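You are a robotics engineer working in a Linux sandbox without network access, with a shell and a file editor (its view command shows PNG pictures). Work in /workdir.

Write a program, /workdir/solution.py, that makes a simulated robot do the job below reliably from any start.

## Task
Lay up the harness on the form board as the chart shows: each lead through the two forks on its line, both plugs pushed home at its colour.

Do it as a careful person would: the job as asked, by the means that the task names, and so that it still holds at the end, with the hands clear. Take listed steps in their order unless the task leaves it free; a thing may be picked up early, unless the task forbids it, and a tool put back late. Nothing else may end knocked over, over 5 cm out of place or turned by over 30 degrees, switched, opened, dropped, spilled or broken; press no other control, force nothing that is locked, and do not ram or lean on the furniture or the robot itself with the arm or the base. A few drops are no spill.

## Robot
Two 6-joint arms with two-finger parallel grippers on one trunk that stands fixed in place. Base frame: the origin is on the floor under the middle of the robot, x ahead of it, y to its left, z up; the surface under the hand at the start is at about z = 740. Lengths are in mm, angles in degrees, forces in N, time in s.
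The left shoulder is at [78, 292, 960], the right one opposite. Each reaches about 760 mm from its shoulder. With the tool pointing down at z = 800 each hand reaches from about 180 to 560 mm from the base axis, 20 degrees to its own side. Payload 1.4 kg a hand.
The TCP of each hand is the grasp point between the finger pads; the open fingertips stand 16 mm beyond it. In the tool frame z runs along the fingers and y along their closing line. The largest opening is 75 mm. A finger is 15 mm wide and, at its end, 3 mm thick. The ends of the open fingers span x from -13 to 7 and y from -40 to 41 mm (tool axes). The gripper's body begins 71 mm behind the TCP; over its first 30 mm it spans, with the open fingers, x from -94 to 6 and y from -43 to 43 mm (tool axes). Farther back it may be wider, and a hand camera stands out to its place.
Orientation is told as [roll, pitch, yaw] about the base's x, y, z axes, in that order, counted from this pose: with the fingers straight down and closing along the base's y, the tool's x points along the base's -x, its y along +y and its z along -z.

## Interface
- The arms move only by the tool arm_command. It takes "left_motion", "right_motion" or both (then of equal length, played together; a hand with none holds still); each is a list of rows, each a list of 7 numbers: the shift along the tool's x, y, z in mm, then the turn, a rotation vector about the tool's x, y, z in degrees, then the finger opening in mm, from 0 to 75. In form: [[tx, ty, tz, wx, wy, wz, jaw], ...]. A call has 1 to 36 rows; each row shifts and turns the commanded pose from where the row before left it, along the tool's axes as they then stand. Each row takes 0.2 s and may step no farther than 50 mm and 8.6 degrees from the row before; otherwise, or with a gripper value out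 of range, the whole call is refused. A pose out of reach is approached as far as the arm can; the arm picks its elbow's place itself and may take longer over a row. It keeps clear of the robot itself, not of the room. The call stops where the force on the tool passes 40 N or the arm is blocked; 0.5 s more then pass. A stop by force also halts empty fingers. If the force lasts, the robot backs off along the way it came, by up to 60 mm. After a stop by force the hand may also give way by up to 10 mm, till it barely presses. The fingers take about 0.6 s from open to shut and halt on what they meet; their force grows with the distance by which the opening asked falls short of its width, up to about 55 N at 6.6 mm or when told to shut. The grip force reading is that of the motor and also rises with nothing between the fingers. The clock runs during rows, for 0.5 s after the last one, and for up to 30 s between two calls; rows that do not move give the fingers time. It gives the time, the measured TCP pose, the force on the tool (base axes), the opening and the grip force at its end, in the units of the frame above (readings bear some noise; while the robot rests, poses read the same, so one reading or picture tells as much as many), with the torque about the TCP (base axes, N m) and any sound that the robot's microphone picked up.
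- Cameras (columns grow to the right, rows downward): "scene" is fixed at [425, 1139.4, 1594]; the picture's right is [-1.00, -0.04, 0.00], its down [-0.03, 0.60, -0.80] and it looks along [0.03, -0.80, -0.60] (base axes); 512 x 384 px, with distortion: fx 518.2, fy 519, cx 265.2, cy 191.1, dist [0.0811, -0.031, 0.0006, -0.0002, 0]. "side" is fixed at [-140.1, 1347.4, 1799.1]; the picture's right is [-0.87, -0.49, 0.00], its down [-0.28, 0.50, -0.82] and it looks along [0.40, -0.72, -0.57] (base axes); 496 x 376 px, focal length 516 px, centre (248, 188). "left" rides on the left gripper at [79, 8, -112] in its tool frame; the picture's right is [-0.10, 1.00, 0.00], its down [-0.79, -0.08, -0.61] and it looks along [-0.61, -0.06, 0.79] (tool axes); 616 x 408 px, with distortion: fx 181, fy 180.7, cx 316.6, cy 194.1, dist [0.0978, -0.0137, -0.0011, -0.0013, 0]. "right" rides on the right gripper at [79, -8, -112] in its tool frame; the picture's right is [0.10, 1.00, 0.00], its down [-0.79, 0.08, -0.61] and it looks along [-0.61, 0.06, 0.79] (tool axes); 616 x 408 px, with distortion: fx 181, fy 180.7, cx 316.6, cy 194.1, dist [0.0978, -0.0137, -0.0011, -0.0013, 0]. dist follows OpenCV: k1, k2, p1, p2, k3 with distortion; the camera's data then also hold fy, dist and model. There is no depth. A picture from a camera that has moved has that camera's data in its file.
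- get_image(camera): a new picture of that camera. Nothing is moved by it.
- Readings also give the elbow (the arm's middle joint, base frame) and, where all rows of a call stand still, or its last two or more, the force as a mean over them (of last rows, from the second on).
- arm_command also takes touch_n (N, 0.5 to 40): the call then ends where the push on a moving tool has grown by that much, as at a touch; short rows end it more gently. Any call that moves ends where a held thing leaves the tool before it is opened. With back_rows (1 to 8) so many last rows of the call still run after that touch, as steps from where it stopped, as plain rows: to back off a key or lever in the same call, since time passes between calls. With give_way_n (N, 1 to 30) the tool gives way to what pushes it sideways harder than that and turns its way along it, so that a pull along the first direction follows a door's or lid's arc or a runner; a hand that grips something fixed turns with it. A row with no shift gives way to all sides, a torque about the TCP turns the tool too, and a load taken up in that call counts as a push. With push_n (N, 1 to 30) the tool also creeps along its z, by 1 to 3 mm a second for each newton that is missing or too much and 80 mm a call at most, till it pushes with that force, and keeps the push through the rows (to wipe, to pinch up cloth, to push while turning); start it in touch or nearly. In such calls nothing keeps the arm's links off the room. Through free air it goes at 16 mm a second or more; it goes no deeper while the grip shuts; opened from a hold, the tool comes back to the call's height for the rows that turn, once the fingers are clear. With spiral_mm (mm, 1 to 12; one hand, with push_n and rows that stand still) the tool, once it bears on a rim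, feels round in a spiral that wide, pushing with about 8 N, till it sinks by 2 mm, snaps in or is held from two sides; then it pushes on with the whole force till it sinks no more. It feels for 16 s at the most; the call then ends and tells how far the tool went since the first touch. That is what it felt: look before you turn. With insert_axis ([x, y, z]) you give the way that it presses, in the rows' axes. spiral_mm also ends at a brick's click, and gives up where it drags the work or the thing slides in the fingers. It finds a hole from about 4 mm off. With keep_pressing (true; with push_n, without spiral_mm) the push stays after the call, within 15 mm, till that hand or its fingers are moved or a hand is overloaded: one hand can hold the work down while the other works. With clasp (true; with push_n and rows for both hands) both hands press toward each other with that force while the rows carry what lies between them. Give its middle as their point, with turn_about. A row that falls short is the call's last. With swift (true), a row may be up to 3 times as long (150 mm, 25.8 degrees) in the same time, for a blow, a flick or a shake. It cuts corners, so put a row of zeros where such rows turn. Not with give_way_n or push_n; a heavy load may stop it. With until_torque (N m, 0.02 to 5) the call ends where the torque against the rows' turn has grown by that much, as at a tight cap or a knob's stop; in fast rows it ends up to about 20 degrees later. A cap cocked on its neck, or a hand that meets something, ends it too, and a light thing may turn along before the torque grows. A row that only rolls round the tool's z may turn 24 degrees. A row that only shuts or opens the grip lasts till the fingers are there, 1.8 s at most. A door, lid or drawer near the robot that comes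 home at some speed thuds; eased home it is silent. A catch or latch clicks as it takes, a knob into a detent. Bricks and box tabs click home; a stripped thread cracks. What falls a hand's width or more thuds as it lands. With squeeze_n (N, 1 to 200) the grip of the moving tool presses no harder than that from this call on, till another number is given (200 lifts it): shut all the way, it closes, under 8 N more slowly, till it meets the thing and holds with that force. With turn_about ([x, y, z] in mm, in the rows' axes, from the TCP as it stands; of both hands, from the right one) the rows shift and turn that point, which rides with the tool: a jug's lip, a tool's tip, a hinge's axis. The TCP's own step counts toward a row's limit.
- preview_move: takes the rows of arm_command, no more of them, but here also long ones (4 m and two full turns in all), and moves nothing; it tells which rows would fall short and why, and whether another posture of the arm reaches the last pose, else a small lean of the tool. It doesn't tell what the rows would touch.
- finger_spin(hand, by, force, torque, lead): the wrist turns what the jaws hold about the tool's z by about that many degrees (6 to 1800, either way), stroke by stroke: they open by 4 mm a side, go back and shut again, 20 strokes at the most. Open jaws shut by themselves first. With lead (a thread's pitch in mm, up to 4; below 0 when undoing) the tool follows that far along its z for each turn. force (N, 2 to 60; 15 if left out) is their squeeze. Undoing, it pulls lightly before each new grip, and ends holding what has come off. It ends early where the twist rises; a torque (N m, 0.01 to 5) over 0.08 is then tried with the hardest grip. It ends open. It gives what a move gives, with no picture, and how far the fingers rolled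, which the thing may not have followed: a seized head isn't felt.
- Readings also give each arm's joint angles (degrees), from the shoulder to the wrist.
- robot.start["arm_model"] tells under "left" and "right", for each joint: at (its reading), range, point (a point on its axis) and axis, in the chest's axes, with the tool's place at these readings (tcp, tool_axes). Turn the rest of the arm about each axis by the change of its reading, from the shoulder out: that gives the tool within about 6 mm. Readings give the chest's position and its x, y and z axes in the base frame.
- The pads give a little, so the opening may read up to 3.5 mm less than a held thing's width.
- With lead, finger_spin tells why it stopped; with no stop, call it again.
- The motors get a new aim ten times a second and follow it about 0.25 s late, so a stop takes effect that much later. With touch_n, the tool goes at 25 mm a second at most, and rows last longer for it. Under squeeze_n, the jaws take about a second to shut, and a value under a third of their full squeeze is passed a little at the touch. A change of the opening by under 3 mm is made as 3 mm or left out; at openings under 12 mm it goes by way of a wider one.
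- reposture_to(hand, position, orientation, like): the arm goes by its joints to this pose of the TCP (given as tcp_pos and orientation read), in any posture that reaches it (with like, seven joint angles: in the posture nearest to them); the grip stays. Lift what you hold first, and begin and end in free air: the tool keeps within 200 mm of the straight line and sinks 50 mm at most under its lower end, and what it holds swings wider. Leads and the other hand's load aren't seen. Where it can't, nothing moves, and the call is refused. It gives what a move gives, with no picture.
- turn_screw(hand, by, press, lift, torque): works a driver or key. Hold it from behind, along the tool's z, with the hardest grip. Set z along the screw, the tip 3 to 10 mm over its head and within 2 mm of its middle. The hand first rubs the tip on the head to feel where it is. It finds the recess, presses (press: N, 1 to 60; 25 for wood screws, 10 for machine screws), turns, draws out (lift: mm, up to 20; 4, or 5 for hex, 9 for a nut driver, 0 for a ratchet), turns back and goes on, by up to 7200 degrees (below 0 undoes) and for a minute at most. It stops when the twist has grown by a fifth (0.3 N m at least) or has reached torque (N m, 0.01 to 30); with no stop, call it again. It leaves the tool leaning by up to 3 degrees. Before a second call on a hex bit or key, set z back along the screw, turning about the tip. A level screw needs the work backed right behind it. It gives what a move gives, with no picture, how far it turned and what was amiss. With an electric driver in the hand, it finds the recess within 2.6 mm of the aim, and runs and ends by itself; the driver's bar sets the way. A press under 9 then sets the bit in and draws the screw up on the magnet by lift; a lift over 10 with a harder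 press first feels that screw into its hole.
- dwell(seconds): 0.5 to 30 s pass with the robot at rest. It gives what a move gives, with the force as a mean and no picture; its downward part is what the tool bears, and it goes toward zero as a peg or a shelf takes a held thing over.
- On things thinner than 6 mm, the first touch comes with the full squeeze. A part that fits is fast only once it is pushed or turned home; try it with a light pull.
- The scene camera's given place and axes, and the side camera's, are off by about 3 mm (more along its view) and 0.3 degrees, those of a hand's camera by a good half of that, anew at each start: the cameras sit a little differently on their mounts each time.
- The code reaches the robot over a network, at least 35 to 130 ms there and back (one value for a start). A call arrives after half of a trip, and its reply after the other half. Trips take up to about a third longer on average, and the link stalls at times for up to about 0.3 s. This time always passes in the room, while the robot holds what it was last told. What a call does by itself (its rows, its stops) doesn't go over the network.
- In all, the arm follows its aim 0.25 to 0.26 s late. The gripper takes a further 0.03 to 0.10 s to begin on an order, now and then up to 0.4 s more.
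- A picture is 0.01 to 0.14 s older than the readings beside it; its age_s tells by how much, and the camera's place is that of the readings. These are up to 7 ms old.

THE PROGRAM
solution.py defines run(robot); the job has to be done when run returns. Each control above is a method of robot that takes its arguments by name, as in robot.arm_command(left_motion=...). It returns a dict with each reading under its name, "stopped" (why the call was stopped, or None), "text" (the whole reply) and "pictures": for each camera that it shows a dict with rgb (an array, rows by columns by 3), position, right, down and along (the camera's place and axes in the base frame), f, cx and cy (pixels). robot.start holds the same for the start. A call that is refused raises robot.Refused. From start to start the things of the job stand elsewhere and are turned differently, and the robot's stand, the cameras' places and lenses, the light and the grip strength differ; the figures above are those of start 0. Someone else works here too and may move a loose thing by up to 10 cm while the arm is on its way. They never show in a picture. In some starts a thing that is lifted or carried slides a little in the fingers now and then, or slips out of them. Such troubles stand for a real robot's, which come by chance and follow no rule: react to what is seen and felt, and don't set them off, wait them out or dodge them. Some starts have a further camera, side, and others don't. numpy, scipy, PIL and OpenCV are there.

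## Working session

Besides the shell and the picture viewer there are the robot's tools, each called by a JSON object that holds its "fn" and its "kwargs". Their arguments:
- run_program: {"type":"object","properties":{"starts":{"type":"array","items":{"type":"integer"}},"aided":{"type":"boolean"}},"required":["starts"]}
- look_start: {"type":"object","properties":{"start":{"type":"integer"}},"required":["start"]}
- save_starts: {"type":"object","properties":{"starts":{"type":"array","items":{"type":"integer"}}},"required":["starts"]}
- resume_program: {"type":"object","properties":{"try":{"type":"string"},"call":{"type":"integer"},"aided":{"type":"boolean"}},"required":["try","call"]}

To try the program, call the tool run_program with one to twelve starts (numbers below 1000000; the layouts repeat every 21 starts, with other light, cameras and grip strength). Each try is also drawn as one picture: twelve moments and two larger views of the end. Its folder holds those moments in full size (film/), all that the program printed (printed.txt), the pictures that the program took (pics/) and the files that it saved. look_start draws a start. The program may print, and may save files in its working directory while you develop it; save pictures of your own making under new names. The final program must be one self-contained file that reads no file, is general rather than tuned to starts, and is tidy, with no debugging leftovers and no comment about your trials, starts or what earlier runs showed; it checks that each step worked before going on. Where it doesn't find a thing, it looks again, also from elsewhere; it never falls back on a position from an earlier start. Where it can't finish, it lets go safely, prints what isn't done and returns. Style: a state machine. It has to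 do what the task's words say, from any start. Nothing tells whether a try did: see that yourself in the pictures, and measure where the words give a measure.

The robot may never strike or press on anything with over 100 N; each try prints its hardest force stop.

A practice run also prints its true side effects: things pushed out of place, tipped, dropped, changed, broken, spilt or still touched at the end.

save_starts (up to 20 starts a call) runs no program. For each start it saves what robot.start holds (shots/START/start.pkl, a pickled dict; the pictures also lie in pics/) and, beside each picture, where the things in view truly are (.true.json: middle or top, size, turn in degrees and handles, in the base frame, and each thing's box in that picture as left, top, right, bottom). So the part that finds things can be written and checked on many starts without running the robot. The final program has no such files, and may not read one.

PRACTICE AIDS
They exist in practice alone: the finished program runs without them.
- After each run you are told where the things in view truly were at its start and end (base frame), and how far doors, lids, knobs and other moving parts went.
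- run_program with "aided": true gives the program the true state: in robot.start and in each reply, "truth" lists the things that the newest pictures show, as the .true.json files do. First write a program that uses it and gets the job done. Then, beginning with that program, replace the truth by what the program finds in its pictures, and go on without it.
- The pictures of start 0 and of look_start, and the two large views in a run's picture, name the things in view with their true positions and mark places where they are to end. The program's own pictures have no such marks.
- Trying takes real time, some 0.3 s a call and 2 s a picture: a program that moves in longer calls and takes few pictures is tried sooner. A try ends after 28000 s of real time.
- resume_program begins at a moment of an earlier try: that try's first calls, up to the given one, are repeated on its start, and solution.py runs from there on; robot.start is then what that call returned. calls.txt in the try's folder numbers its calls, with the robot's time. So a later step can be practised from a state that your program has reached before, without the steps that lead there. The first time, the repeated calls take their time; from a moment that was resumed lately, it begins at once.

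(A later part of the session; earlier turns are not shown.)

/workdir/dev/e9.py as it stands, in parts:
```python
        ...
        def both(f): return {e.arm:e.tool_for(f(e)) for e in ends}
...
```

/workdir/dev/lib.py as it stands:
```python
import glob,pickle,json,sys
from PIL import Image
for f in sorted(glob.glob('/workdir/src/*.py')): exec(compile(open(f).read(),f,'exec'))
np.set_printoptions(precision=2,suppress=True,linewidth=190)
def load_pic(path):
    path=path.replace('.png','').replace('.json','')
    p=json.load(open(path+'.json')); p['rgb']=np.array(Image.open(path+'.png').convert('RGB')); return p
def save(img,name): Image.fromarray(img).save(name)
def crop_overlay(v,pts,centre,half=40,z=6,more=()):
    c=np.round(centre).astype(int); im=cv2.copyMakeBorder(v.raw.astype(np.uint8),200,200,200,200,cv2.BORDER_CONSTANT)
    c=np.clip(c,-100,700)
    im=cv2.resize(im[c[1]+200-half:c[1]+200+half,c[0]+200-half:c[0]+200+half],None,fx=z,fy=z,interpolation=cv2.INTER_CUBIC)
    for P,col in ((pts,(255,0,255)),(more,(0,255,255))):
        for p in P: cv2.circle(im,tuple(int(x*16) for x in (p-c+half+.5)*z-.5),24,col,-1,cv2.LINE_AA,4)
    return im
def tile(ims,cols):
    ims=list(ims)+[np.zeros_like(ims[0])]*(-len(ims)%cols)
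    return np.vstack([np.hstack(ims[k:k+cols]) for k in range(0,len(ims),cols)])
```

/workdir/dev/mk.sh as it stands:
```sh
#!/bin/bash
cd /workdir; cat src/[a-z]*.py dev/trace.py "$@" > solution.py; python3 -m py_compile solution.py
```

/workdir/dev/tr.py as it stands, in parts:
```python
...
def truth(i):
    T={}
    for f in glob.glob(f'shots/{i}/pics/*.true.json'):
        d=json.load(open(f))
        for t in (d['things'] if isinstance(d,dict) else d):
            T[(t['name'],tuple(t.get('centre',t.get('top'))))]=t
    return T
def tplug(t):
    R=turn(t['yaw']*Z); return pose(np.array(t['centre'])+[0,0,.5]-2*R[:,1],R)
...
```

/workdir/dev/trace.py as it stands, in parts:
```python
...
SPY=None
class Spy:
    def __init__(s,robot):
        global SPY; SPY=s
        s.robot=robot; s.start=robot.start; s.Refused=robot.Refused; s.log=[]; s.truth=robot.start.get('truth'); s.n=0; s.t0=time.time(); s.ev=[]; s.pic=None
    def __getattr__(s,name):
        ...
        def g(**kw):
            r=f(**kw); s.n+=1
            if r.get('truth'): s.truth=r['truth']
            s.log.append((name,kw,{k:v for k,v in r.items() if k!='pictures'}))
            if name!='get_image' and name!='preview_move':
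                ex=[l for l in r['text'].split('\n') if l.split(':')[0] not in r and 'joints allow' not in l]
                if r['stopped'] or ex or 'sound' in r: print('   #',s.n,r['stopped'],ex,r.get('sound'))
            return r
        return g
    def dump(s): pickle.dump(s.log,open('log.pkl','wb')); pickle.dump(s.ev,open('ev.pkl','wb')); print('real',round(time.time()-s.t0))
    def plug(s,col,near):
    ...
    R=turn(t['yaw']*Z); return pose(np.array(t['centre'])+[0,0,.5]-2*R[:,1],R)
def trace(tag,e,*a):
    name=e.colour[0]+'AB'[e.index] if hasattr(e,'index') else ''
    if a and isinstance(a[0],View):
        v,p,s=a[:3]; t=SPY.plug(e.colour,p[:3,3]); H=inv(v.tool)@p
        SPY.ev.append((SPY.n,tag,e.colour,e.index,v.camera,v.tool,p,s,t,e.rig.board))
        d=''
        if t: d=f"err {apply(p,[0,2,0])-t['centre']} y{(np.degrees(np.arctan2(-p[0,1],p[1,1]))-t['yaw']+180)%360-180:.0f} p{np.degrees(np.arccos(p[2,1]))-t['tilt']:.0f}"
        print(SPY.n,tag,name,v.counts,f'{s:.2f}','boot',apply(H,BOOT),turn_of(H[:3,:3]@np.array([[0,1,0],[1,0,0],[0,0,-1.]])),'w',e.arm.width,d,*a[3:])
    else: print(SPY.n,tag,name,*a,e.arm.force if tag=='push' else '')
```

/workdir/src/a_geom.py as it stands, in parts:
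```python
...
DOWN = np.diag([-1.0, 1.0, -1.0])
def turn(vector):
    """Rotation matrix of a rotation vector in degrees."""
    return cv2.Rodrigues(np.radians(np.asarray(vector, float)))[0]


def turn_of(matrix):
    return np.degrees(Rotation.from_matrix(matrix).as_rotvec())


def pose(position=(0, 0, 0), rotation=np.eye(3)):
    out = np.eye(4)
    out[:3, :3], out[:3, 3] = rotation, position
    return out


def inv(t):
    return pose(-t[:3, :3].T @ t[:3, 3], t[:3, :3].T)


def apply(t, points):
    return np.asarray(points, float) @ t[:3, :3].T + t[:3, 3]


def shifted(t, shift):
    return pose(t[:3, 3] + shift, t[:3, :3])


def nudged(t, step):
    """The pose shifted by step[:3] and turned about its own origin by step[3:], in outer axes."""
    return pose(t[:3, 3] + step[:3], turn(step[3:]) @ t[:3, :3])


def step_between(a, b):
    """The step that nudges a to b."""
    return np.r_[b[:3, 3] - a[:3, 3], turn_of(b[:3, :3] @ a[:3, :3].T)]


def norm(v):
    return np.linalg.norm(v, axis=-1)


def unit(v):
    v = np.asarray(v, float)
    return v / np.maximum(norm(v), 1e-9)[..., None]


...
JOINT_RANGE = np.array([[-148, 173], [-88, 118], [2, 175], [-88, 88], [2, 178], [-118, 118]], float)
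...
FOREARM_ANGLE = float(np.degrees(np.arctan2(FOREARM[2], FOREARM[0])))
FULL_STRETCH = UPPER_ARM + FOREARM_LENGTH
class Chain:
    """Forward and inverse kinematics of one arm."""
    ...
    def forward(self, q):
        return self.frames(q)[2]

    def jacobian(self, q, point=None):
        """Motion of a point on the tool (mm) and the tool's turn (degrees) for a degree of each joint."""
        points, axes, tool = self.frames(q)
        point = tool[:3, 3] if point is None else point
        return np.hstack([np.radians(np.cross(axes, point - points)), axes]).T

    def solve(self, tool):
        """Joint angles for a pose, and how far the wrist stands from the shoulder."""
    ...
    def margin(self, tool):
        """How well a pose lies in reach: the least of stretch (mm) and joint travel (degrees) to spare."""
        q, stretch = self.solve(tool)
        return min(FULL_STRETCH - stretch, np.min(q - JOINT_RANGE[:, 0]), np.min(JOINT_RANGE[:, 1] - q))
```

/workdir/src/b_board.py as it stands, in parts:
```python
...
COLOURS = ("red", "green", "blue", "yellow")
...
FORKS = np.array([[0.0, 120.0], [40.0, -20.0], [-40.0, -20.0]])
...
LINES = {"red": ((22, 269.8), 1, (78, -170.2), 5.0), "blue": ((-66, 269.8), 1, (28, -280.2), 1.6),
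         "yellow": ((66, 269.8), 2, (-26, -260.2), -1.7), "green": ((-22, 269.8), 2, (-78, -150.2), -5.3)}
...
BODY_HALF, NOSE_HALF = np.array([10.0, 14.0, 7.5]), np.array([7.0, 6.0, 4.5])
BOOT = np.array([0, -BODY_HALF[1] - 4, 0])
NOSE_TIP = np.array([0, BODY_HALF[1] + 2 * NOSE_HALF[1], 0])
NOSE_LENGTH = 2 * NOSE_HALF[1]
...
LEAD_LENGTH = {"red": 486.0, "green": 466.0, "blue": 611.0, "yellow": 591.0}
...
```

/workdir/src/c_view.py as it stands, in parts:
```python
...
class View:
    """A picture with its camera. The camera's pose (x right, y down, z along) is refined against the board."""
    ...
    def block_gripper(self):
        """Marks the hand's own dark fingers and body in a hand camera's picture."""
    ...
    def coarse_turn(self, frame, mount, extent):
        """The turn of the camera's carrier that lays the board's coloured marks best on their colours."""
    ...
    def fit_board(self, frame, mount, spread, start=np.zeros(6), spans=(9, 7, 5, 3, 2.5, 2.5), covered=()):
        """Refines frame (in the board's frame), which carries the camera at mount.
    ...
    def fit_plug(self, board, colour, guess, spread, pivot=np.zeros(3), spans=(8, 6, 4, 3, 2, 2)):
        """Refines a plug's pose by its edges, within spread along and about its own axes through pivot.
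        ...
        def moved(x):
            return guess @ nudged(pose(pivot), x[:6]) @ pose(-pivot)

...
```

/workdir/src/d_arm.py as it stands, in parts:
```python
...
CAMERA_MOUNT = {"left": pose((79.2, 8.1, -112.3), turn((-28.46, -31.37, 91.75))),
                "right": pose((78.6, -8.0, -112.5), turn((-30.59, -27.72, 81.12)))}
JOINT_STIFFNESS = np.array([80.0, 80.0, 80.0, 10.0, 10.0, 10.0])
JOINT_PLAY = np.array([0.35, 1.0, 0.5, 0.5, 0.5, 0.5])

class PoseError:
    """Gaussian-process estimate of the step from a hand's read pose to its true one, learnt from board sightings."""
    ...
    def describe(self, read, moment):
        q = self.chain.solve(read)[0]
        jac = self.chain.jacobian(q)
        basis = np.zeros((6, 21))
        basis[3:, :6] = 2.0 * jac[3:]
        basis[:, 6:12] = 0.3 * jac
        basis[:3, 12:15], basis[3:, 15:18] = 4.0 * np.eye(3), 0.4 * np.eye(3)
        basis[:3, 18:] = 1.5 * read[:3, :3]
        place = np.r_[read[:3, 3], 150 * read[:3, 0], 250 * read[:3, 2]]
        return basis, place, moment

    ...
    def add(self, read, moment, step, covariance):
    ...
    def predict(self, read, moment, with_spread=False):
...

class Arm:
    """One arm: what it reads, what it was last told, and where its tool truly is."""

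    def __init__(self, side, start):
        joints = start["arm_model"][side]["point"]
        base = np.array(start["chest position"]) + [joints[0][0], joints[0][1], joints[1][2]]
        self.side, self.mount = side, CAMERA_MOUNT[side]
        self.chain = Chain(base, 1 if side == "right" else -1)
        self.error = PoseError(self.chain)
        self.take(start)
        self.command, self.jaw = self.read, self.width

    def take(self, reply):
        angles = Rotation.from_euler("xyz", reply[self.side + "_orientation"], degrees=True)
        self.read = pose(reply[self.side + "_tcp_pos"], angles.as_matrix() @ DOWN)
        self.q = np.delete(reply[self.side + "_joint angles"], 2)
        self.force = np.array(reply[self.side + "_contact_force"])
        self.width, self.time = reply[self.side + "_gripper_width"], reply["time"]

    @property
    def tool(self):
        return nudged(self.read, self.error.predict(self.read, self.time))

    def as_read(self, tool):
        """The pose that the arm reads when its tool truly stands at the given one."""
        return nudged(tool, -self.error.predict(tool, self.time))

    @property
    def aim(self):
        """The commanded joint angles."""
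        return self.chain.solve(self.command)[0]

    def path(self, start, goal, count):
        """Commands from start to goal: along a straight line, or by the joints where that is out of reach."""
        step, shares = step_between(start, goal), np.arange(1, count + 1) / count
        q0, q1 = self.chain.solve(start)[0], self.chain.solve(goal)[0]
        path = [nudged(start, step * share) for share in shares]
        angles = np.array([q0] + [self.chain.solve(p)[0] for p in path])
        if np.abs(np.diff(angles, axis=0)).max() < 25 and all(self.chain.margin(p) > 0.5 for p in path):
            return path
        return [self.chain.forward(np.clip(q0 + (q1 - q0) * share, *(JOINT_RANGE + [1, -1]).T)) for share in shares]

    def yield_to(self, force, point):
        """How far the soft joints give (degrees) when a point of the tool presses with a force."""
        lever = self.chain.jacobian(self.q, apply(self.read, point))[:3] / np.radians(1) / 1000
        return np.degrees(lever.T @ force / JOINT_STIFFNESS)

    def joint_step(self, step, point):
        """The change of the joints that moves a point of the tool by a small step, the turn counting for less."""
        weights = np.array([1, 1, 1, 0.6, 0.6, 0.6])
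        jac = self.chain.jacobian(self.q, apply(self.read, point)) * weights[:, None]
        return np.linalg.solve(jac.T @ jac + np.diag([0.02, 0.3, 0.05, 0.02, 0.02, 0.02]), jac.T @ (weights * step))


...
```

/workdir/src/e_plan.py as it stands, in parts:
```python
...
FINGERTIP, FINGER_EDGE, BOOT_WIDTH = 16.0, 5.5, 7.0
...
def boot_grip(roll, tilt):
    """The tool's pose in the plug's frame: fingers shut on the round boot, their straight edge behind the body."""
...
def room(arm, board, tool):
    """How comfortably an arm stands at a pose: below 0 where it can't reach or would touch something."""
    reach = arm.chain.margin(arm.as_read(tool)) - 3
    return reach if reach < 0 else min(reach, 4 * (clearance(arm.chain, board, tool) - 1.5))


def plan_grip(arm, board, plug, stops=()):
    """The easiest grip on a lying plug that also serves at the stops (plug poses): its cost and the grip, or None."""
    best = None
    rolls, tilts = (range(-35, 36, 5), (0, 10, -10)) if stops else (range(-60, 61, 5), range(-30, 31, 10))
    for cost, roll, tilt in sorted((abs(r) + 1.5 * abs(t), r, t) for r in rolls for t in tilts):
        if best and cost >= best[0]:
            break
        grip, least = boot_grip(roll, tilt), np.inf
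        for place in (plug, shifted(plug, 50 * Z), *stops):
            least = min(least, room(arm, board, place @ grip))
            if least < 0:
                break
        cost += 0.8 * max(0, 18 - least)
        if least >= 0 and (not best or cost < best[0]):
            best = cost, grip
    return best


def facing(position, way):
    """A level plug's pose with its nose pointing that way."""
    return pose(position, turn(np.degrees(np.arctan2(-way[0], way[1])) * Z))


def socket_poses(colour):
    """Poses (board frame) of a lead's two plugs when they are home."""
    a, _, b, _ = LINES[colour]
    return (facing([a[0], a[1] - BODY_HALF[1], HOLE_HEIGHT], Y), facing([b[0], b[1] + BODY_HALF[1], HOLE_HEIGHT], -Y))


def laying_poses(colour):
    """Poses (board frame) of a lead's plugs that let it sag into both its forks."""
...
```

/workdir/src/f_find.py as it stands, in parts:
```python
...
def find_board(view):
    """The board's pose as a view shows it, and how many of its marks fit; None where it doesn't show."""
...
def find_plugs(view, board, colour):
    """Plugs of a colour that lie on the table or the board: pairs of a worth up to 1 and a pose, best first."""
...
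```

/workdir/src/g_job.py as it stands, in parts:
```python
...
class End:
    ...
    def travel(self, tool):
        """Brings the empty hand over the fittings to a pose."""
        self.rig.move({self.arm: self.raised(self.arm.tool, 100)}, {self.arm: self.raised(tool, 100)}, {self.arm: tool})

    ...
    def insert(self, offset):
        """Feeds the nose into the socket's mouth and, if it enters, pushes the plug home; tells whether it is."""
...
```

```bash
cd /workdir && python3 - <<'E'
s=open('src/a_geom.py').read()
s=s.replace('''        """How well a pose lies in reach: the least of stretch (mm) and joint travel (degrees) to spare."""
        q, stretch = self.solve(tool)
        return min(FULL_STRETCH - stretch, np.min''','''        """How well a pose lies in reach: the least travel that a joint, or the stretched arm, has to spare."""
        q, stretch = self.solve(tool)
        return min((FULL_STRETCH - stretch) / 2.5, np.min''')
open('src/a_geom.py','w').write(s)
s=open('src/d_arm.py').read()
s=s.replace("JOINT_PLAY = np.array([0.35, 1.0, 0.5, 0.5, 0.5, 0.5])","# How far friction lets each joint trail its command, in degrees.\nJOINT_PLAY = np.array([0.16, 0.75, 0.36, 0.25, 0.33, 0.25])")
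i=s.index('class Arm:')
s=s[:i]+'''class Arm:
    """One arm: what it reads, what it was last told, and where its tool truly is."""

    def __init__(self, side, start):
        joints = start["arm_model"][side]["point"]
        base = np.array(start["chest position"]) + [joints[0][0], joints[0][1], joints[1][2]]
        self.side, self.mount, self.outward = side, CAMERA_MOUNT[side], Y if side == "left" else -Y
        self.chain = Chain(base, 1 if side == "right" else -1)
        self.error = PoseError(self.chain)
        self.take(start)
        self.command, self.jaw = self.read, min(self.width, 75.0)
        self.sag, self.sense = np.zeros(6), np.zeros(6)

    def take(self, reply):
        angles = Rotation.from_euler("xyz", reply[self.side + "_orientation"], degrees=True)
        self.read = pose(reply[self.side + "_tcp_pos"], angles.as_matrix() @ DOWN)
        self.q = np.delete(reply[self.side + "_joint angles"], 2)
        self.force = np.array(reply[self.side + "_contact_force"])
        self.width, self.time = reply[self.side + "_gripper_width"], reply["time"]

    @property
    def tool(self):
        return nudged(self.read, self.error.predict(self.read, self.time))

    def as_read(self, tool):
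        """The pose that the arm reads when its tool truly stands at the given one."""
        return nudged(tool, -self.error.predict(tool, self.time))

    @property
    def aim(self):
        """The commanded joint angles."""
        return self.chain.solve(self.command)[0]

    def command_for(self, angles):
        low, high = (JOINT_RANGE + [0.7, -0.7]).T
        return self.chain.forward(np.clip(angles, np.maximum(low, [-360, -360, FOREARM_ANGLE + 12, -360, 0, -360]), high))

    def path(self, start, goal, count):
        """Joint angles from one read pose to another: along a straight line, or directly where that is out of reach."""
        step, shares = step_between(start, goal), np.arange(1, count + 1) / count
        q0, q1 = self.chain.solve(start)[0], self.chain.solve(goal)[0]
        poses = [nudged(start, step * share) for share in shares]
        angles = [self.chain.solve(p)[0] for p in poses]
        if np.abs(np.diff([q0] + angles, axis=0)).max() < 20 and all(self.chain.margin(p) > 1 for p in poses):
            return angles
        return [q0 + (q1 - q0) * share for share in shares]

    def course(self, angles):
        """Commands that take the joints through rows of angles, each joint led by its sag and its play."""
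        commands, before = [], self.q
        for q in angles:
            moving = np.abs(q - before) > 0.15
            self.sense, before = np.where(moving, np.sign(q - before), self.sense), np.where(moving, q, before)
            commands.append(self.command_for(q + self.sag + JOINT_PLAY * self.sense))
        return commands

    def yield_to(self, force, point):
        """How far the soft joints give (degrees) when a point of the tool presses with a force."""
        lever = self.chain.jacobian(self.q, apply(self.read, point))[:3] / np.radians(1) / 1000
        return np.degrees(lever.T @ force / JOINT_STIFFNESS)

    def joint_step(self, step, point):
        """The change of the joints that moves a point of the tool by a small step; the sticky shoulder rests."""
        weights = np.array([1, 1, 1, 0.6, 0.6, 0.6])
        jac = self.chain.jacobian(self.q, apply(self.read, point)) * weights[:, None]
        return np.linalg.solve(jac.T @ jac + np.diag([0.02, 1e4, 0.05, 0.02, 0.02, 0.02]), jac.T @ (weights * step))


class Rig:
    """The robot's two arms and its cameras."""

    def __init__(self, robot):
        self.robot, self.reply = robot, robot.start
        self.arms = [Arm(side, robot.start) for side in ("left", "right")]
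        self.board = None
        self.whites = {}

    def play(self, paths, **options):
        """Sends each arm its list of commanded poses; tells whether all rows ran."""
        length = max(len(p) for p in paths.values())
        stages = [{arm: arm.command for arm in paths}]
        for i in range(length):
            before = stages[-1]
            steps = {arm: step_between(before[arm], path[min(i, len(path) - 1)]) for arm, path in paths.items()}
            count = int(max(max(norm(s[:3]) / 48, norm(s[3:]) / 8.4) for s in steps.values())) + 1
            stages += [{arm: nudged(before[arm], steps[arm] * (k + 1) / count) for arm in paths} for k in range(count)]
        for first in range(1, len(stages), 36):
            motions = {}
            for arm in paths:
                rows = motions[arm.side + "_motion"] = []
                for stage in stages[first:first + 36]:
                    step = inv(arm.command) @ stage[arm]
                    rows.append([*step[:3, 3].tolist(), *turn_of(step[:3, :3]).tolist(), float(arm.jaw)])
                    arm.command = stage[arm]
            self.reply = self.robot.arm_command(**motions, **options)
            for arm in self.arms:
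                arm.take(self.reply)
            if self.reply["stopped"] or "out of reach" in self.reply["text"]:
                for arm in paths:
                    arm.command = arm.read
                return False
        return True

    def move(self, *stages, stride=30.0):
        """Takes the tools through free air by stages, each a true pose for one arm or both."""
        places = {arm: arm.read for stage in stages for arm in stage}
        angles = {arm: [] for arm in places}
        for stage in stages:
            goals = {**places, **{arm: arm.as_read(tool) for arm, tool in stage.items()}}
            steps = [step_between(places[arm], goals[arm]) for arm in places]
            count = int(max(max(norm(s[:3]), 4.5 * norm(s[3:])) for s in steps) / stride) + 1
            for arm in places:
                angles[arm] += arm.path(places[arm], goals[arm], count)
            places = goals
        done = self.play({arm: arm.course(rows + rows[-1:]) for arm, rows in angles.items()})
        if done:
            for arm in places:
                arm.sag = np.clip(arm.aim - arm.q - JOINT_PLAY * arm.sense, -3, 3)
        return done

    def shift_joints(self, arm, change, rows=2, rest=1):
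        """Turns the joints by small angles, taking up the play of those that change their way."""
        sense = np.where(np.abs(change) > 0.07, np.sign(change), arm.sense)
        start, change = arm.aim, change + 0.85 * JOINT_PLAY * (sense - arm.sense)
        arm.sense, rows = sense, max(rows, int(np.abs(change).max() / 3) + 1)
        return self.play({arm: [arm.command_for(start + change * min(1, (i + 1) / rows)) for i in range(rows + rest)]})

    def set_jaws(self, openings, rows=4):
        for arm, opening in openings.items():
            arm.jaw = opening
        return self.play({arm: [arm.command] * rows for arm in openings})

    def settle(self, arm, tool, point=np.zeros(3), tolerance=1.0, tries=3):
        """Works off, in small steps, what a point of the tool stands off its goal."""
        goal = arm.as_read(tool)
        for _ in range(tries):
            error = np.r_[apply(goal, point) - apply(arm.read, point), step_between(arm.read, goal)[3:]]
            trace("settle", None, error)
            if norm(error[:3]) < tolerance and norm(error[3:]) < 2:
                return
            if norm(error[:3]) > 12 or norm(error[3:]) > 2.5:
                self.move({arm: tool}, stride=10)
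            else:
                self.shift_joints(arm, arm.joint_step(error, point))

    def look(self, arm, learn=True):
        """A picture from a hand, its camera placed by the board where that shows."""
        view = View(self.robot.get_image(camera=arm.side)["pictures"][arm.side], self.whites.get(arm.side))
        view.block_gripper()
        read = arm.read = view.camera @ inv(arm.mount)
        step, spread = arm.error.predict(read, arm.time, True)
        frame = inv(self.board) @ nudged(read, step)
        spread = 2 * spread + [1, 1, 1, 0.3, 0.3, 0.3]
        starts = [np.zeros(6)] + [np.r_[shift, 0, 0, 0] for shift in (5 * Y, -5 * Y, 5 * X, -5 * X)]
        if spread[3:].max() > 2.5:
            starts.insert(0, np.r_[0, 0, 0, view.coarse_turn(frame, arm.mount, min(8, 1.5 * spread[3:].max()))])
        fits = []
        for start in starts:
            fits.append(view.fit_board(frame, arm.mount, spread, start))
            if fits[-1][2] > 0.72 * fits[-1][3]:
                break
        state, covariance, fitting, shown = max(fits, key=lambda fit: fit[2] - 0.3 * fit[3])
        view.placed = fitting >= 25 and fitting > 0.55 * shown
        view.counts = fitting, shown
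        view.tool = self.board @ nudged(frame, state) if view.placed else nudged(read, step)
        if view.placed and learn:
            arm.error.add(read, arm.time, step_between(read, view.tool), covariance)
        view.camera = view.tool @ arm.mount
        return view


'''
open('src/d_arm.py','w').write(s)
s=open('src/e_plan.py').read()
i=s.index('def plan_grip'); j=s.index('def facing')
s=s[:i]+'''def plan_grip(arm, board, plug, stops=()):
    """The easiest grip on a lying plug that also serves at the stops (plug poses): its cost and the grip, or None."""
    best = None
    rolls, tilts = (range(-40, 41, 5), (0, 10, -10)) if stops else (range(-65, 66, 5), range(-30, 31, 10))
    for cost, roll, tilt in sorted((abs(r) + max(0, abs(r) - 30) + 1.5 * abs(t), r, t) for r in rolls for t in tilts):
        if best and cost >= best[0]:
            break
        grip, rooms = boot_grip(roll, tilt), []
        for place in (plug, shifted(plug, 50 * Z), *stops):
            rooms.append(room(arm, board, place @ grip))
            if rooms[-1] < 0:
                break
        cost += 1.5 * max(0, 10 - min(rooms)) + max(0, 18 - min(rooms[2:], default=18))
        if min(rooms) >= 0 and (not best or cost < best[0]):
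            best = cost, grip
    return best


'''+s[j:]
open('src/e_plan.py','w').write(s)
E
cat > /tmp/a.py <<'E'
exec(open('dev/lib.py').read())
exec(open('dev/tr.py').read())
st=pickle.load(open('shots/0/start.pkl','rb'))
arms=[Arm(s,st) for s in ('left','right')]
sh=json.load(open('tmp/shifts.json'))
R0=np.array([[0,1,0],[1,0,0],[0,0,-1.]])
def rt(g):
    if not g: return '  --  '
    G=g[1]; return f"{np.degrees(np.arcsin(abs(G[0,2])/np.hypot(G[0,2],G[2,2]))):3.0f}/{np.degrees(np.arcsin(G[1,2])):3.0f}"
S={0:50,1:50,2:50,7:50,17:50,4:-50,3:-100,5:-100,15:-100,18:-100}
for i in range(20):
    T=truth(i); B=pose([530,S.get(i,0),752]); out=f'{i:2d} {S.get(i,0):4d}'
    for col in COLOURS:
        P=sorted([tplug(t) for t in T if t['name']==col+' plug'],key=lambda p:-p[1,3])
        out+=' |'+col[0]
        for k,p in enumerate(P[:2]):
            so=B@socket_poses(col)[k]
            f=plan_grip(arms[k],B,p,(so,so@pose([0,-27,0])))
            out+=' '+('F'+rt(f) if f else 'x'+rt(plan_grip(arms[k],B,p)))
    print(out)
E
cat dev/tr.py; python3 /tmp/a.py
```

```text
exec(open('dev/lib.py').read())
def truth(i):
    T={}
    for f in glob.glob(f'shots/{i}/pics/*.true.json'):
        d=json.load(open(f))
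        for t in (d['things'] if isinstance(d,dict) else d):
            T[(t['name'],tuple(t.get('centre',t.get('top'))))]=t
    return T
def tplug(t):
    R=turn(t['yaw']*Z); return pose(np.array(t['centre'])+[0,0,.5]-2*R[:,1],R)
if __name__=='__main__':
  ch={'l':Chain([60,300,960],-1),'r':Chain([60,-300,960],1)}
  print(list(truth(0).keys()))
  import os
  sh=json.load(open('tmp/shifts.json')) if os.path.exists('tmp/shifts.json') else None
  print(sh)
[('red lead', (383.0, 181.0, 743.0)), ('red plug', (416.0, 424.0, 747.0)), ('red plug', (350.0, -61.0, 747.0)), ('blue lead', (689.0, -54.0, 743.0)), ('blue plug', (744.0, 248.0, 747.0)), ('blue plug', (648.0, -358.0, 747.0)), ('yellow lead', (694.0, 65.0, 743.0)), ('yellow plug', (698.0, 355.0, 747.0)), ('yellow plug', (715.0, -224.0, 747.0)), ('green lead', (379.0, -75.0, 743.0)), ('green plug', (396.0, 160.0, 747.0)), ('green plug', (361.0, -309.0, 747.0))]
{'0': [530.3454040210531, 54.28319392360491, 754.0038571243797], '1': [525.9777830585135, 51.24077085635762, 753.8856592019923], '2': [533.7968260631333, 50.82528256417997, 752.025582303547], '3': [526.0450334969582, -100.42099070198097, 753.5753211523943], '4': [529.15238309143, -53.029558861972426, 752.31153316318], '5': [530.6365114939306, -96.3466420039801, 754.3220568958122], '6': [527.7767570132354, -2.4356284619808743, 755.1951710734104], '7': [529.4673773757831, 52.993237218879955, 753.652204530687], '8': [531.8497679044093, 4.118332308051119, 749.298702176423], '9': [528.943937715145, -9.312530056439032, 751.8406111897284], '10': [538.1363752928336, -2.4941311798153314, 754.7680408442077], '11': [528.4032924822939, -1.0215592848970314, 749.6980954961049], '12': [525.5492461050952, 5.113185680006104, 754.2122738608205], '13': [527.5997643797493, 0.778063105445479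, 754.6540120399578], '14': [531.3514814468881, 1.1052939181426227, 751.761331289704], '15': [529.7050253539892, -96.94455516280439, 754.0164150671676], '16': [529.9406589097664, -0.700211812468809, 758.4676532941749], '17': [532.3338777984238, 46.56558414346809, 756.3498136531646], '18': [529.6174442433336, -100.51546929546654, 751.929830237972], '19': [528.9656610921165, -2.0264794228911693, 756.3453304802472]}Traceback (most recent call last):
  File "/tmp/a.py", line 14, in <module>
    P=sorted([tplug(t) for t in T if t['name']==col+' plug'],key=lambda p:-p[1,3])
                                     ~^^^^^^^^
TypeError: tuple indices must be integers or slices, not str
```

```bash
cd /workdir && sed -i "s/if __name__=='__main__':/if 0:/" dev/tr.py && sed -i 's/T=truth(i);/T=truth(i).values();/' /tmp/a.py && cp /tmp/a.py dev/grips.py && time python3 /tmp/a.py
```

```text
 0   50 |r F  5/  0 F 30/  0 |g F  0/  0 F  5/  0 |b F 40/  0 F 25/  0 |y F 30/  0 x 45/  0
 1   50 |r F  5/  0 F 30/  0 |g F  0/  0 F  5/  0 |b F 30/  0 F 25/  0 |y x 60/  0 x 40/-20
 2   50 |r F  5/  0 F 30/  0 |g F  0/  0 F  5/  0 |b F 30/  0 F 40/  0 |y F 35/  0 x 40/-30
 3 -100 |r F 15/  0 F 20/  0 |g F 10/  0 F 10/  0 |b x 60/  0 F 30/  0 |y F 25/  0 x 45/  0
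 4  -50 |r F 10/  0 F 25/  0 |g F  5/  0 F  0/  0 |b x 50/-10 F 40/  0 |y F 30/  0 x 55/  0
 5 -100 |r F 15/  0 F 20/  0 |g F 10/  0 F  0/  0 |b x 50/  0 F 35/  0 |y F 35/  0 x  --  
 6    0 |r F  5/  0 F 30/  0 |g F  0/  0 F  0/  0 |b F 40/  0 F 30/  0 |y F 40/  0 x 55/  0
 7   50 |r x 25/ 10 F 30/  0 |g F  0/  0 F  5/  0 |b F 40/  0 x 45/  0 |y x 55/  0 F 35/-10
 8    0 |r F  5/  0 F 30/  0 |g F  0/  0 F  0/  0 |b F 40/  0 F 25/  0 |y x 55/  0 F 30/-10
 9    0 |r F  5/  0 F 30/  0 |g F  0/  0 F  0/  0 |b F 30/  0 F 20/  0 |y F 30/  0 F 35/-10
10    0 |r F  5/  0 F 30/  0 |g F  0/  0 F  0/  0 |b F 40/  0 F 40/  0 |y F 35/  0 F 35/-10
11    0 |r F  5/  0 F 30/  0 |g F  0/  0 F  0/  0 |b x 55/-10 F 40/  0 |y F 25/  0 x 35/  0
12    0 |r F  0/  0 F 30/  0 |g F  0/  0 F  0/  0 |b F 35/  0 F 20/  0 |y F 35/  0 x 50/-10
13    0 |r F  5/  0 F 30/  0 |g F  0/  0 F  0/  0 |b x 45/  0 F 40/  0 |y F 20/  0 x 45/  0
14    0 |r F  5/  0 F 30/  0 |g F  0/  0 F  0/  0 |b F 30/  0 F 25/  0 |y x 55/  0 x 55/-10
15 -100 |r F 15/  0 F 20/  0 |g F 15/  0 F  5/  0 |b F 40/-10 F 30/  0 |y F 35/  0 F 35/-10
16    0 |r F  5/  0 F 30/  0 |g F  0/  0 F  0/  0 |b F 40/  0 F 30/  0 |y x 45/  0 x 50/  0
17   50 |r F  5/  0 F 30/  0 |g F  0/  0 F  5/  0 |b x 60/  0 F 40/  0 |y F 35/  0 x 50/  0
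18 -100 |r F 15/  0 F 20/  0 |g F 10/  0 F 10/  0 |b x  --   F 30/  0 |y F 25/  0 F 35/-10
19    0 |r F  5/  0 F 30/  0 |g F  0/  0 F  0/  0 |b F 30/  0 F 35/  0 |y F 25/  0 F 25/-10
real	0m4.664s
user	0m4.790s
sys	0m0.059s
```

```bash
cd /workdir && python3 - <<'E'
s=open('src/d_arm.py').read()
i=s.index('    def shift_joints'); j=s.index('    def set_jaws')
s=s[:i]+'''    def shift_joints(self, arm, *changes):
        """Turns the joints by small angles in turn, taking up the play of those that change their way."""
        aim, commands = arm.aim, []
        for change in changes:
            sense = np.where(np.abs(change) > 0.07, np.sign(change), arm.sense)
            change, arm.sense = change + 0.85 * JOINT_PLAY * (sense - arm.sense), sense
            rows = max(2, int(np.abs(change).max() / 3) + 1)
            commands += [arm.command_for(aim + change * min(1, (i + 1) / rows)) for i in range(rows + 1)]
            aim = aim + change
        return self.play({arm: commands})

'''+s[j:]
s=s.replace("basis[:3, 12:15], basis[3:, 15:18] = 4.0 * np.eye(3)","basis[:3, 12:15], basis[3:, 15:18] = 7.0 * np.eye(3)")
open('src/d_arm.py','w').write(s)
E
cat > src/g_end.py <<'E'


# ---------------------------------------------------------------- handling one plug

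LOOSE, HELD, HOME = "loose", "held", "home"
LYING_SPREAD, HELD_SPREAD = (5, 5, 0.3, 0.7, 0.7, 8), (0.7, 0.5, 0.5, 1.5, 1, 2)
SLID_SPREAD, SEATED_SPREAD = (1.5, 4, 3, 12, 6, 5), (0.5, 5, 0.3, 0.7, 0.7, 0.7)
WIDE_SPANS = (14, 11, 8, 6, 4, 3, 2, 2)


class End:
    """One end of a lead with the hand that works it."""

    def __init__(self, rig, colour, index):
        self.rig, self.colour, self.index, self.arm = rig, colour, index, rig.arms[index]
        self.socket = rig.board @ socket_poses(colour)[index]
        self.stops = (self.socket, self.before_socket(18))
        self.state, self.lying, self.final = LOOSE, None, False
        self.hold = self.first_hold = None

    def before_socket(self, gap, offset=(0, 0), roll=0):
        return self.socket @ pose([offset[0], -NOSE_LENGTH - gap, offset[1]], turn(roll * Y))

    def tool_for(self, plug):
        return plug @ inv(self.hold)

    def eased(self, plug, most=60):
        """The tool's pose that carries the plug there, rolled about the lead no more than reach and room ask for."""
        tools = {roll: self.tool_for(plug @ pose(rotation=turn(roll * Y))) for roll in range(-most, most + 1, 5)}
        return tools[max(tools, key=lambda roll: min(room(self.arm, self.rig.board, tools[roll]), 12) - 0.1 * abs(roll))]

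    @property
    def plug(self):
        return self.socket if self.state == HOME else self.arm.tool @ self.hold if self.state == HELD else self.lying

    def sight(self, reach):
        """Finds the lying plug anew, within reach of where it was; tells whether it is there."""
        view, board = self.rig.look(self.arm), self.rig.board
        plug, share = view.fit_plug(board, self.colour, self.lying, LYING_SPREAD)
        if share < 0.7:
            guesses = [p for _, p in find_plugs(view, board, self.colour) if norm(p[:3, 3] - self.lying[:3, 3]) < reach]
            fits = [view.fit_plug(board, self.colour, p, LYING_SPREAD) for p in guesses[:4]]
            plug, share = max(fits + [(plug, share)], key=lambda f: f[1])
        trace("sight", self, view, plug, share)
        self.lying = plug if share > 0.5 else None
        return share > 0.5

    def pick(self, grip, final):
        """Takes the plug by its boot; tells whether the hand holds it. Breaks off if the plug has moved."""
        rig, arm, planned = self.rig, self.arm, self.lying
        slant, upward, tip = abs(grip[0, 2]), np.sign(grip[2, 1]) * Y, FINGERTIP * Z

        def tool(back, out, height, opening):
            """Short of the plug by back, drawn out towards the wrist, the lower finger kept close to the boot."""
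            spare = (opening - BOOT_WIDTH - 3) / 2 * min(1, 1.5 * slant)
            drawn = self.lying @ pose([0, -back, 0]) @ grip @ pose(spare * upward)
            return shifted(drawn, height * Z - out * drawn[:3, 2] * [1, 1, 0])

        arm.jaw = 18
        rig.travel(arm, tool(6, 10, 70, 18))
        for height in (20, None):
            if not self.sight(150):
                return False
            change = step_between(planned, self.lying)
            if norm(change[:3]) > 25 or abs(change[5]) > 12:
                return False
            if height:
                rig.move({arm: tool(6, 10, height, 18)}, stride=20)
        rig.settle(arm, tool(6, 10, 18, 18), tip, 2, 2)
        rig.move({arm: tool(6, 10, 3, 18)}, stride=6)
        rig.settle(arm, tool(6, 0, 2 if final else 0, 18), tip, 1.3, 3)
        for attempt in range(3):
            if final:
                arm.jaw = 12
                rig.shift_joints(arm, np.zeros(6), arm.joint_step(np.r_[9 * self.lying[:3, 1], 0, 0, 0], tip))
            rig.shift_joints(arm, arm.yield_to(-2.5 * Z, tip))
            rig.set_jaws({arm: 0})
            view = rig.look(arm, learn=False)
            plug, share = view.fit_plug(rig.board, self.colour, self.lying, (5, 8, 0.3, 1, 0.7, 8), spans=WIDE_SPANS)
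            self.hold = self.first_hold = inv(view.tool) @ plug
            trace("shut", self, view, plug, share, arm.force)
            if share < 0.5:
                break
            self.lying = plug
            if self.grip_is_sound(final):
                self.state, self.final = HELD, final
                return True
            rig.set_jaws({arm: 16})
            rig.shift_joints(arm, arm.yield_to(2.5 * Z, tip))
            rig.settle(arm, tool(4, -attempt - 1, 2 if final else -1, 16), tip, 1.3, 3)
        self.let_go()
        return False

    def grip_is_sound(self, final):
        """Whether the fingers hold the boot well inside their tips; for the socket, also close behind the body."""
        boot = apply(self.hold, BOOT)
        if final:
            return 5.5 < self.arm.width < 8.5 and -3 < boot[0] < 5 and abs(boot[1]) < 5 and boot[2] < FINGERTIP - 1.5
        return 3 < self.arm.width < 8.5 and -3 < boot[0] < 14 and abs(boot[1]) < 5 and boot[2] < FINGERTIP - 1

    def check_hold(self):
        """Measures anew how the plug sits in the fingers; tells whether it is still held."""
        view, board = self.rig.look(self.arm), self.rig.board
        plug, share = view.fit_plug(board, self.colour, view.tool @ self.first_hold, HELD_SPREAD, BOOT)
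        if share < 0.7:
            slid, better = view.fit_plug(board, self.colour, view.tool @ self.hold, SLID_SPREAD, BOOT, WIDE_SPANS)
            if better > max(0.5, share + 0.15):
                plug, share, self.first_hold = slid, better, inv(view.tool) @ slid
        trace("hold", self, view, plug, share)
        if share > 0.4:
            self.hold = inv(view.tool) @ plug
        if share > 0.4 and self.arm.width > 2.5:
            return True
        self.state, self.lying = LOOSE, None
        return False

    def let_go(self):
        """Opens the fingers a little and draws them up and away from the plug."""
        self.rig.set_jaws({self.arm: 16})
        tool = self.arm.tool
        clear = shifted(tool, -14 * tool[:3, 2] - 3 * tool[:3, 0] + 4 * Z)
        self.rig.move({self.arm: clear}, {self.arm: shifted(clear, 35 * Z)}, stride=12)

    def nose_place(self, learn):
        """Where the nose's tip stands from the middle of the socket's mouth, in the socket's axes."""
        self.view = self.rig.look(self.arm, learn)
        plug = self.view.tool @ self.hold
        place = apply(inv(self.socket) @ plug, NOSE_TIP) - BODY_HALF[1] * Y
        trace("nose", self, self.view, plug, 0, place, turn_of((inv(self.socket) @ plug)[:3, :3]), self.arm.force)
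        return place

    def seated_depth(self, view, guess):
        """How deep the nose of a plug that sits in its socket is in, and the share of its outline that fits."""
        plug, share = view.fit_plug(self.rig.board, self.colour, self.before_socket(-guess), SEATED_SPREAD)
        trace("seated", self, view, plug, share, (inv(self.socket) @ plug)[1, 3] + NOSE_LENGTH)
        return (inv(self.socket) @ plug)[1, 3] + NOSE_LENGTH, share

    def insert(self, offset):
        """Feeds the nose into the socket's mouth and, if it enters, pushes the plug home; tells whether it is."""
        rig, arm, way = self.rig, self.arm, self.socket[:3, 1]
        nose, start = apply(self.hold, NOSE_TIP), self.tool_for(self.before_socket(4, offset))
        for _ in range(4):
            rig.settle(arm, start, nose, 0.8, 3)
            place = self.nose_place(True)
            if norm(place[::2] - offset) < 1.2 and abs(place[1] + 4) < 2.5:
                break
        ahead, press = arm.joint_step(np.r_[way, 0, 0, 0], nose), arm.yield_to(way, nose)
        before = arm.aim
        rig.shift_joints(arm, (1 - place[1]) * ahead, 3 * ahead + 9 * press)
        depth = self.nose_place(False)[1]
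        if 1 < depth < 4:
            twist = arm.joint_step(np.r_[0, 0, 0, 7 * way], nose)
            rig.shift_joints(arm, twist, -2 * twist, twist)
            depth = self.nose_place(False)[1]
        home = False
        for force in (15, 6) if depth >= 4 else ():
            pushed = rig.shift_joints(arm, 4 * ahead + force * press)
            depth, share = self.seated_depth(self.view, self.nose_place(False)[1]) if False else (self.nose_place(False)[1], 0)
            depth, share = self.seated_depth(self.view, depth)
            home = depth > 10.5 and share > 0.5
            if home or not pushed:
                break
        rig.shift_joints(arm, before + (depth - place[1]) * ahead - arm.aim)
        if not home:
            rig.shift_joints(arm, -(depth + 6) * ahead)
        return home
E
rm src/g_job.py
python3 - <<'E'
s=open('/workdir/src/g_end.py').read()
s=s.replace('''            depth, share = self.seated_depth(self.view, self.nose_place(False)[1]) if False else (self.nose_place(False)[1], 0)
''','''            depth = self.nose_place(False)[1]
''')
open('/workdir/src/g_end.py','w').write(s)
s=open('/workdir/src/d_arm.py').read()
s=s.replace('''    def shift_joints(self''','''    def travel(self, arm, tool):
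        """Brings an empty hand over the fittings to a pose."""
        def raised(t):
            return shifted(t, max(0, self.board[2, 3] + 100 - t[2, 3]) * Z)

        near = norm((tool - arm.tool)[:2, 3]) < 25
        stages = [{arm: tool}] if near else [{arm: raised(arm.tool)}, {arm: raised(tool)}, {arm: tool}]
        return self.move(*stages, stride=40) or self.move(*stages[-2:], stride=20)

    def shift_joints(self''')
open('/workdir/src/d_arm.py','w').write(s)
s=open('/workdir/dev/trace.py').read()
i=s.index('def trace')
s=s[:i]+'''R0=np.array([[0,1,0],[1,0,0],[0,0,-1.]])
def rt(G): return f"{np.degrees(np.arctan2(G[0,2],-G[2,2])):.0f}/{np.degrees(np.arcsin(G[1,2])):.0f}"
def trace(tag,e,*a):
    name=e.colour[0]+'AB'[e.index] if hasattr(e,'index') else ''
    if tag=='settle': SPY.lines.append(f'{SPY.n} ~ {a[0]}'); return
    if a and isinstance(a[0],View):
        v,p,s=a[:3]; t=SPY.plug(e.colour,p[:3,3]); H=inv(v.tool)@p
        SPY.ev.append((SPY.n,tag,e.colour,e.index,v.camera,v.tool,p,s,t,e.rig.board))
        d=''
        if t: d=f"err {apply(p,[0,2,0])-t['centre']} y{(np.degrees(np.arctan2(-p[0,1],p[1,1]))-t['yaw']+180)%360-180:.0f} p{180-np.degrees(np.arccos(p[2,1]))-t['tilt']:.0f}"
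        h=f"boot {apply(H,BOOT)} {turn_of(H[:3,:3]@R0)} w {e.arm.width}" if tag in('shut','hold') else ''
        say(SPY.n,tag,name,v.counts,f'{s:.2f}',h,d,*[round(float(x),1) if isinstance(x,float) else x for x in a[3:]])
    else: say(SPY.n,tag,name,*a)
def say(*a): SPY.lines.append(' '.join(map(str,a)))
def note(*a): say(*a); print(*a)
'''
s=s.replace("s.pic=None","s.lines=[]").replace("print('   #',s.n,r['stopped'],ex,r.get('sound'))","say('   #',s.n,r['stopped'],[x[:150] for x in ex],r.get('sound'))")
s=s.replace("def dump(s): ","def dump(s): open('trace.txt','w').write('\\n'.join(s.lines)+'\\n'); ")
open('/workdir/dev/trace.py','w').write(s)
E
cat > dev/e11.py <<'E'


def run(robot):
    robot=Spy(robot); rig=Rig(robot)
    Bs=[find_board(View(robot.start['pictures'][c])) for c in ('scene','side') if c in robot.start['pictures']]
    rig.board=pose([530,50*round(np.mean([b[0][1,3] for b in Bs if b])/50),752]); b=rig.board[:3,3]
    T=robot.truth['things'] if isinstance(robot.truth,dict) else robot.truth
    def park(a): rig.travel(a,pose(np.array([400,0,930])+300*a.outward,turn(-a.outward[1]*90*Z)@DOWN))
    try:
      for a in rig.arms: rig.look(a)
      for a in rig.arms: park(a); rig.look(a)
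      for col in COLOURS:
        ends=[End(rig,col,i) for i in (0,1)]
        P=sorted([tplug(t) for t in T if t['name']==col+' plug'],key=lambda p:-p[1,3])
        for e,p in zip(ends,P): e.lying=p
        def take(e):
            for k in range(3):
                if e.lying is None: return False
                f=plan_grip(e.arm,rig.board,e.lying,e.stops); g=f or plan_grip(e.arm,rig.board,e.lying)
                if not g: note('no grip',col,e.index); return False
                ok=e.pick(g[1],bool(f)); note(robot.n,'pick',col,e.index,bool(f),rt(g[1]),ok)
                if ok: return True
        if not all(take(e) for e in ends[::-1]):
            for e in ends:
                if e.state==HELD: e.let_go()
                park(e.arm)
            continue
        A,B=ends
        def both(f): return {e.arm:e.eased(f(e)) for e in ends}
        def lift(): rig.move({e.arm:shifted(e.arm.tool,30*Z) for e in ends},both(lambda e:shifted(e.plug,140*Z)),stride=20)
        lift()
        if not (A.final and B.final):
            L=LEAD_LENGTH[col]-20
            spot={e:facing([b[0]-145,0,749]+L/2*e.arm.outward,e.arm.outward) for e in ends}
            rig.move(both(lambda e:shifted(spot[e],140*Z)),stride=25)
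            for e in ends: e.check_hold()
            rig.move({e.arm:e.eased(shifted(spot[e],15*Z),25) for e in ends},stride=20)
            for e in ends:
                if not e.final:
                    rig.move({e.arm:e.eased(spot[e],25)},stride=6); e.let_go(); e.state,e.lying=LOOSE,shifted(spot[e],-1.5*Z); take(e)
            lift()
        lay={e:rig.board@laying_poses(col)[e.index] for e in ends}
        rig.move(both(lambda e:shifted(lay[e],85*Z)),stride=25)
        for e in ends: e.check_hold()
        rig.move(both(lambda e:shifted(lay[e],75*Z)),both(lambda e:lay[e]),stride=12)
        fk=b+np.r_[FORKS[LINES[col][1]],0]; way=unit((B.socket[:3,3]-fk)*[1,1,0])
        rest=LEAD_LENGTH[col]-norm((A.socket[:3,3]-b)[:2]-FORKS[0])-146-15
        rig.move({A.arm:A.tool_for(shifted(A.before_socket(18),22*Z)),B.arm:B.eased(facing(fk+rest*way+52*Z,way))},{A.arm:A.tool_for(A.before_socket(18))},stride=10)
        for e in ends:
            if e is B:
                rig.move({B.arm:B.tool_for(shifted(B.before_socket(18),32*Z))},{B.arm:B.tool_for(B.before_socket(18))},stride=10)
            if not e.check_hold(): note('lost',col,e.index); e.let_go(); park(e.arm); continue
            for k,off in enumerate(((0,-1),(0,1),(0,-3),(0,-1))):
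                ok=e.insert(np.array(off))
                if ok: break
            e.let_go(); e.state=HOME; t=robot.plug(col,e.socket[:3,3])
            note(robot.n,'insert',col,e.index,k,ok,apply(inv(e.socket),t['centre'])-2*Y)
            park(e.arm)
      robot.get_image(camera='scene')
    finally: robot.dump()
E
bash dev/mk.sh dev/e11.py
```

```text
(no output)
```

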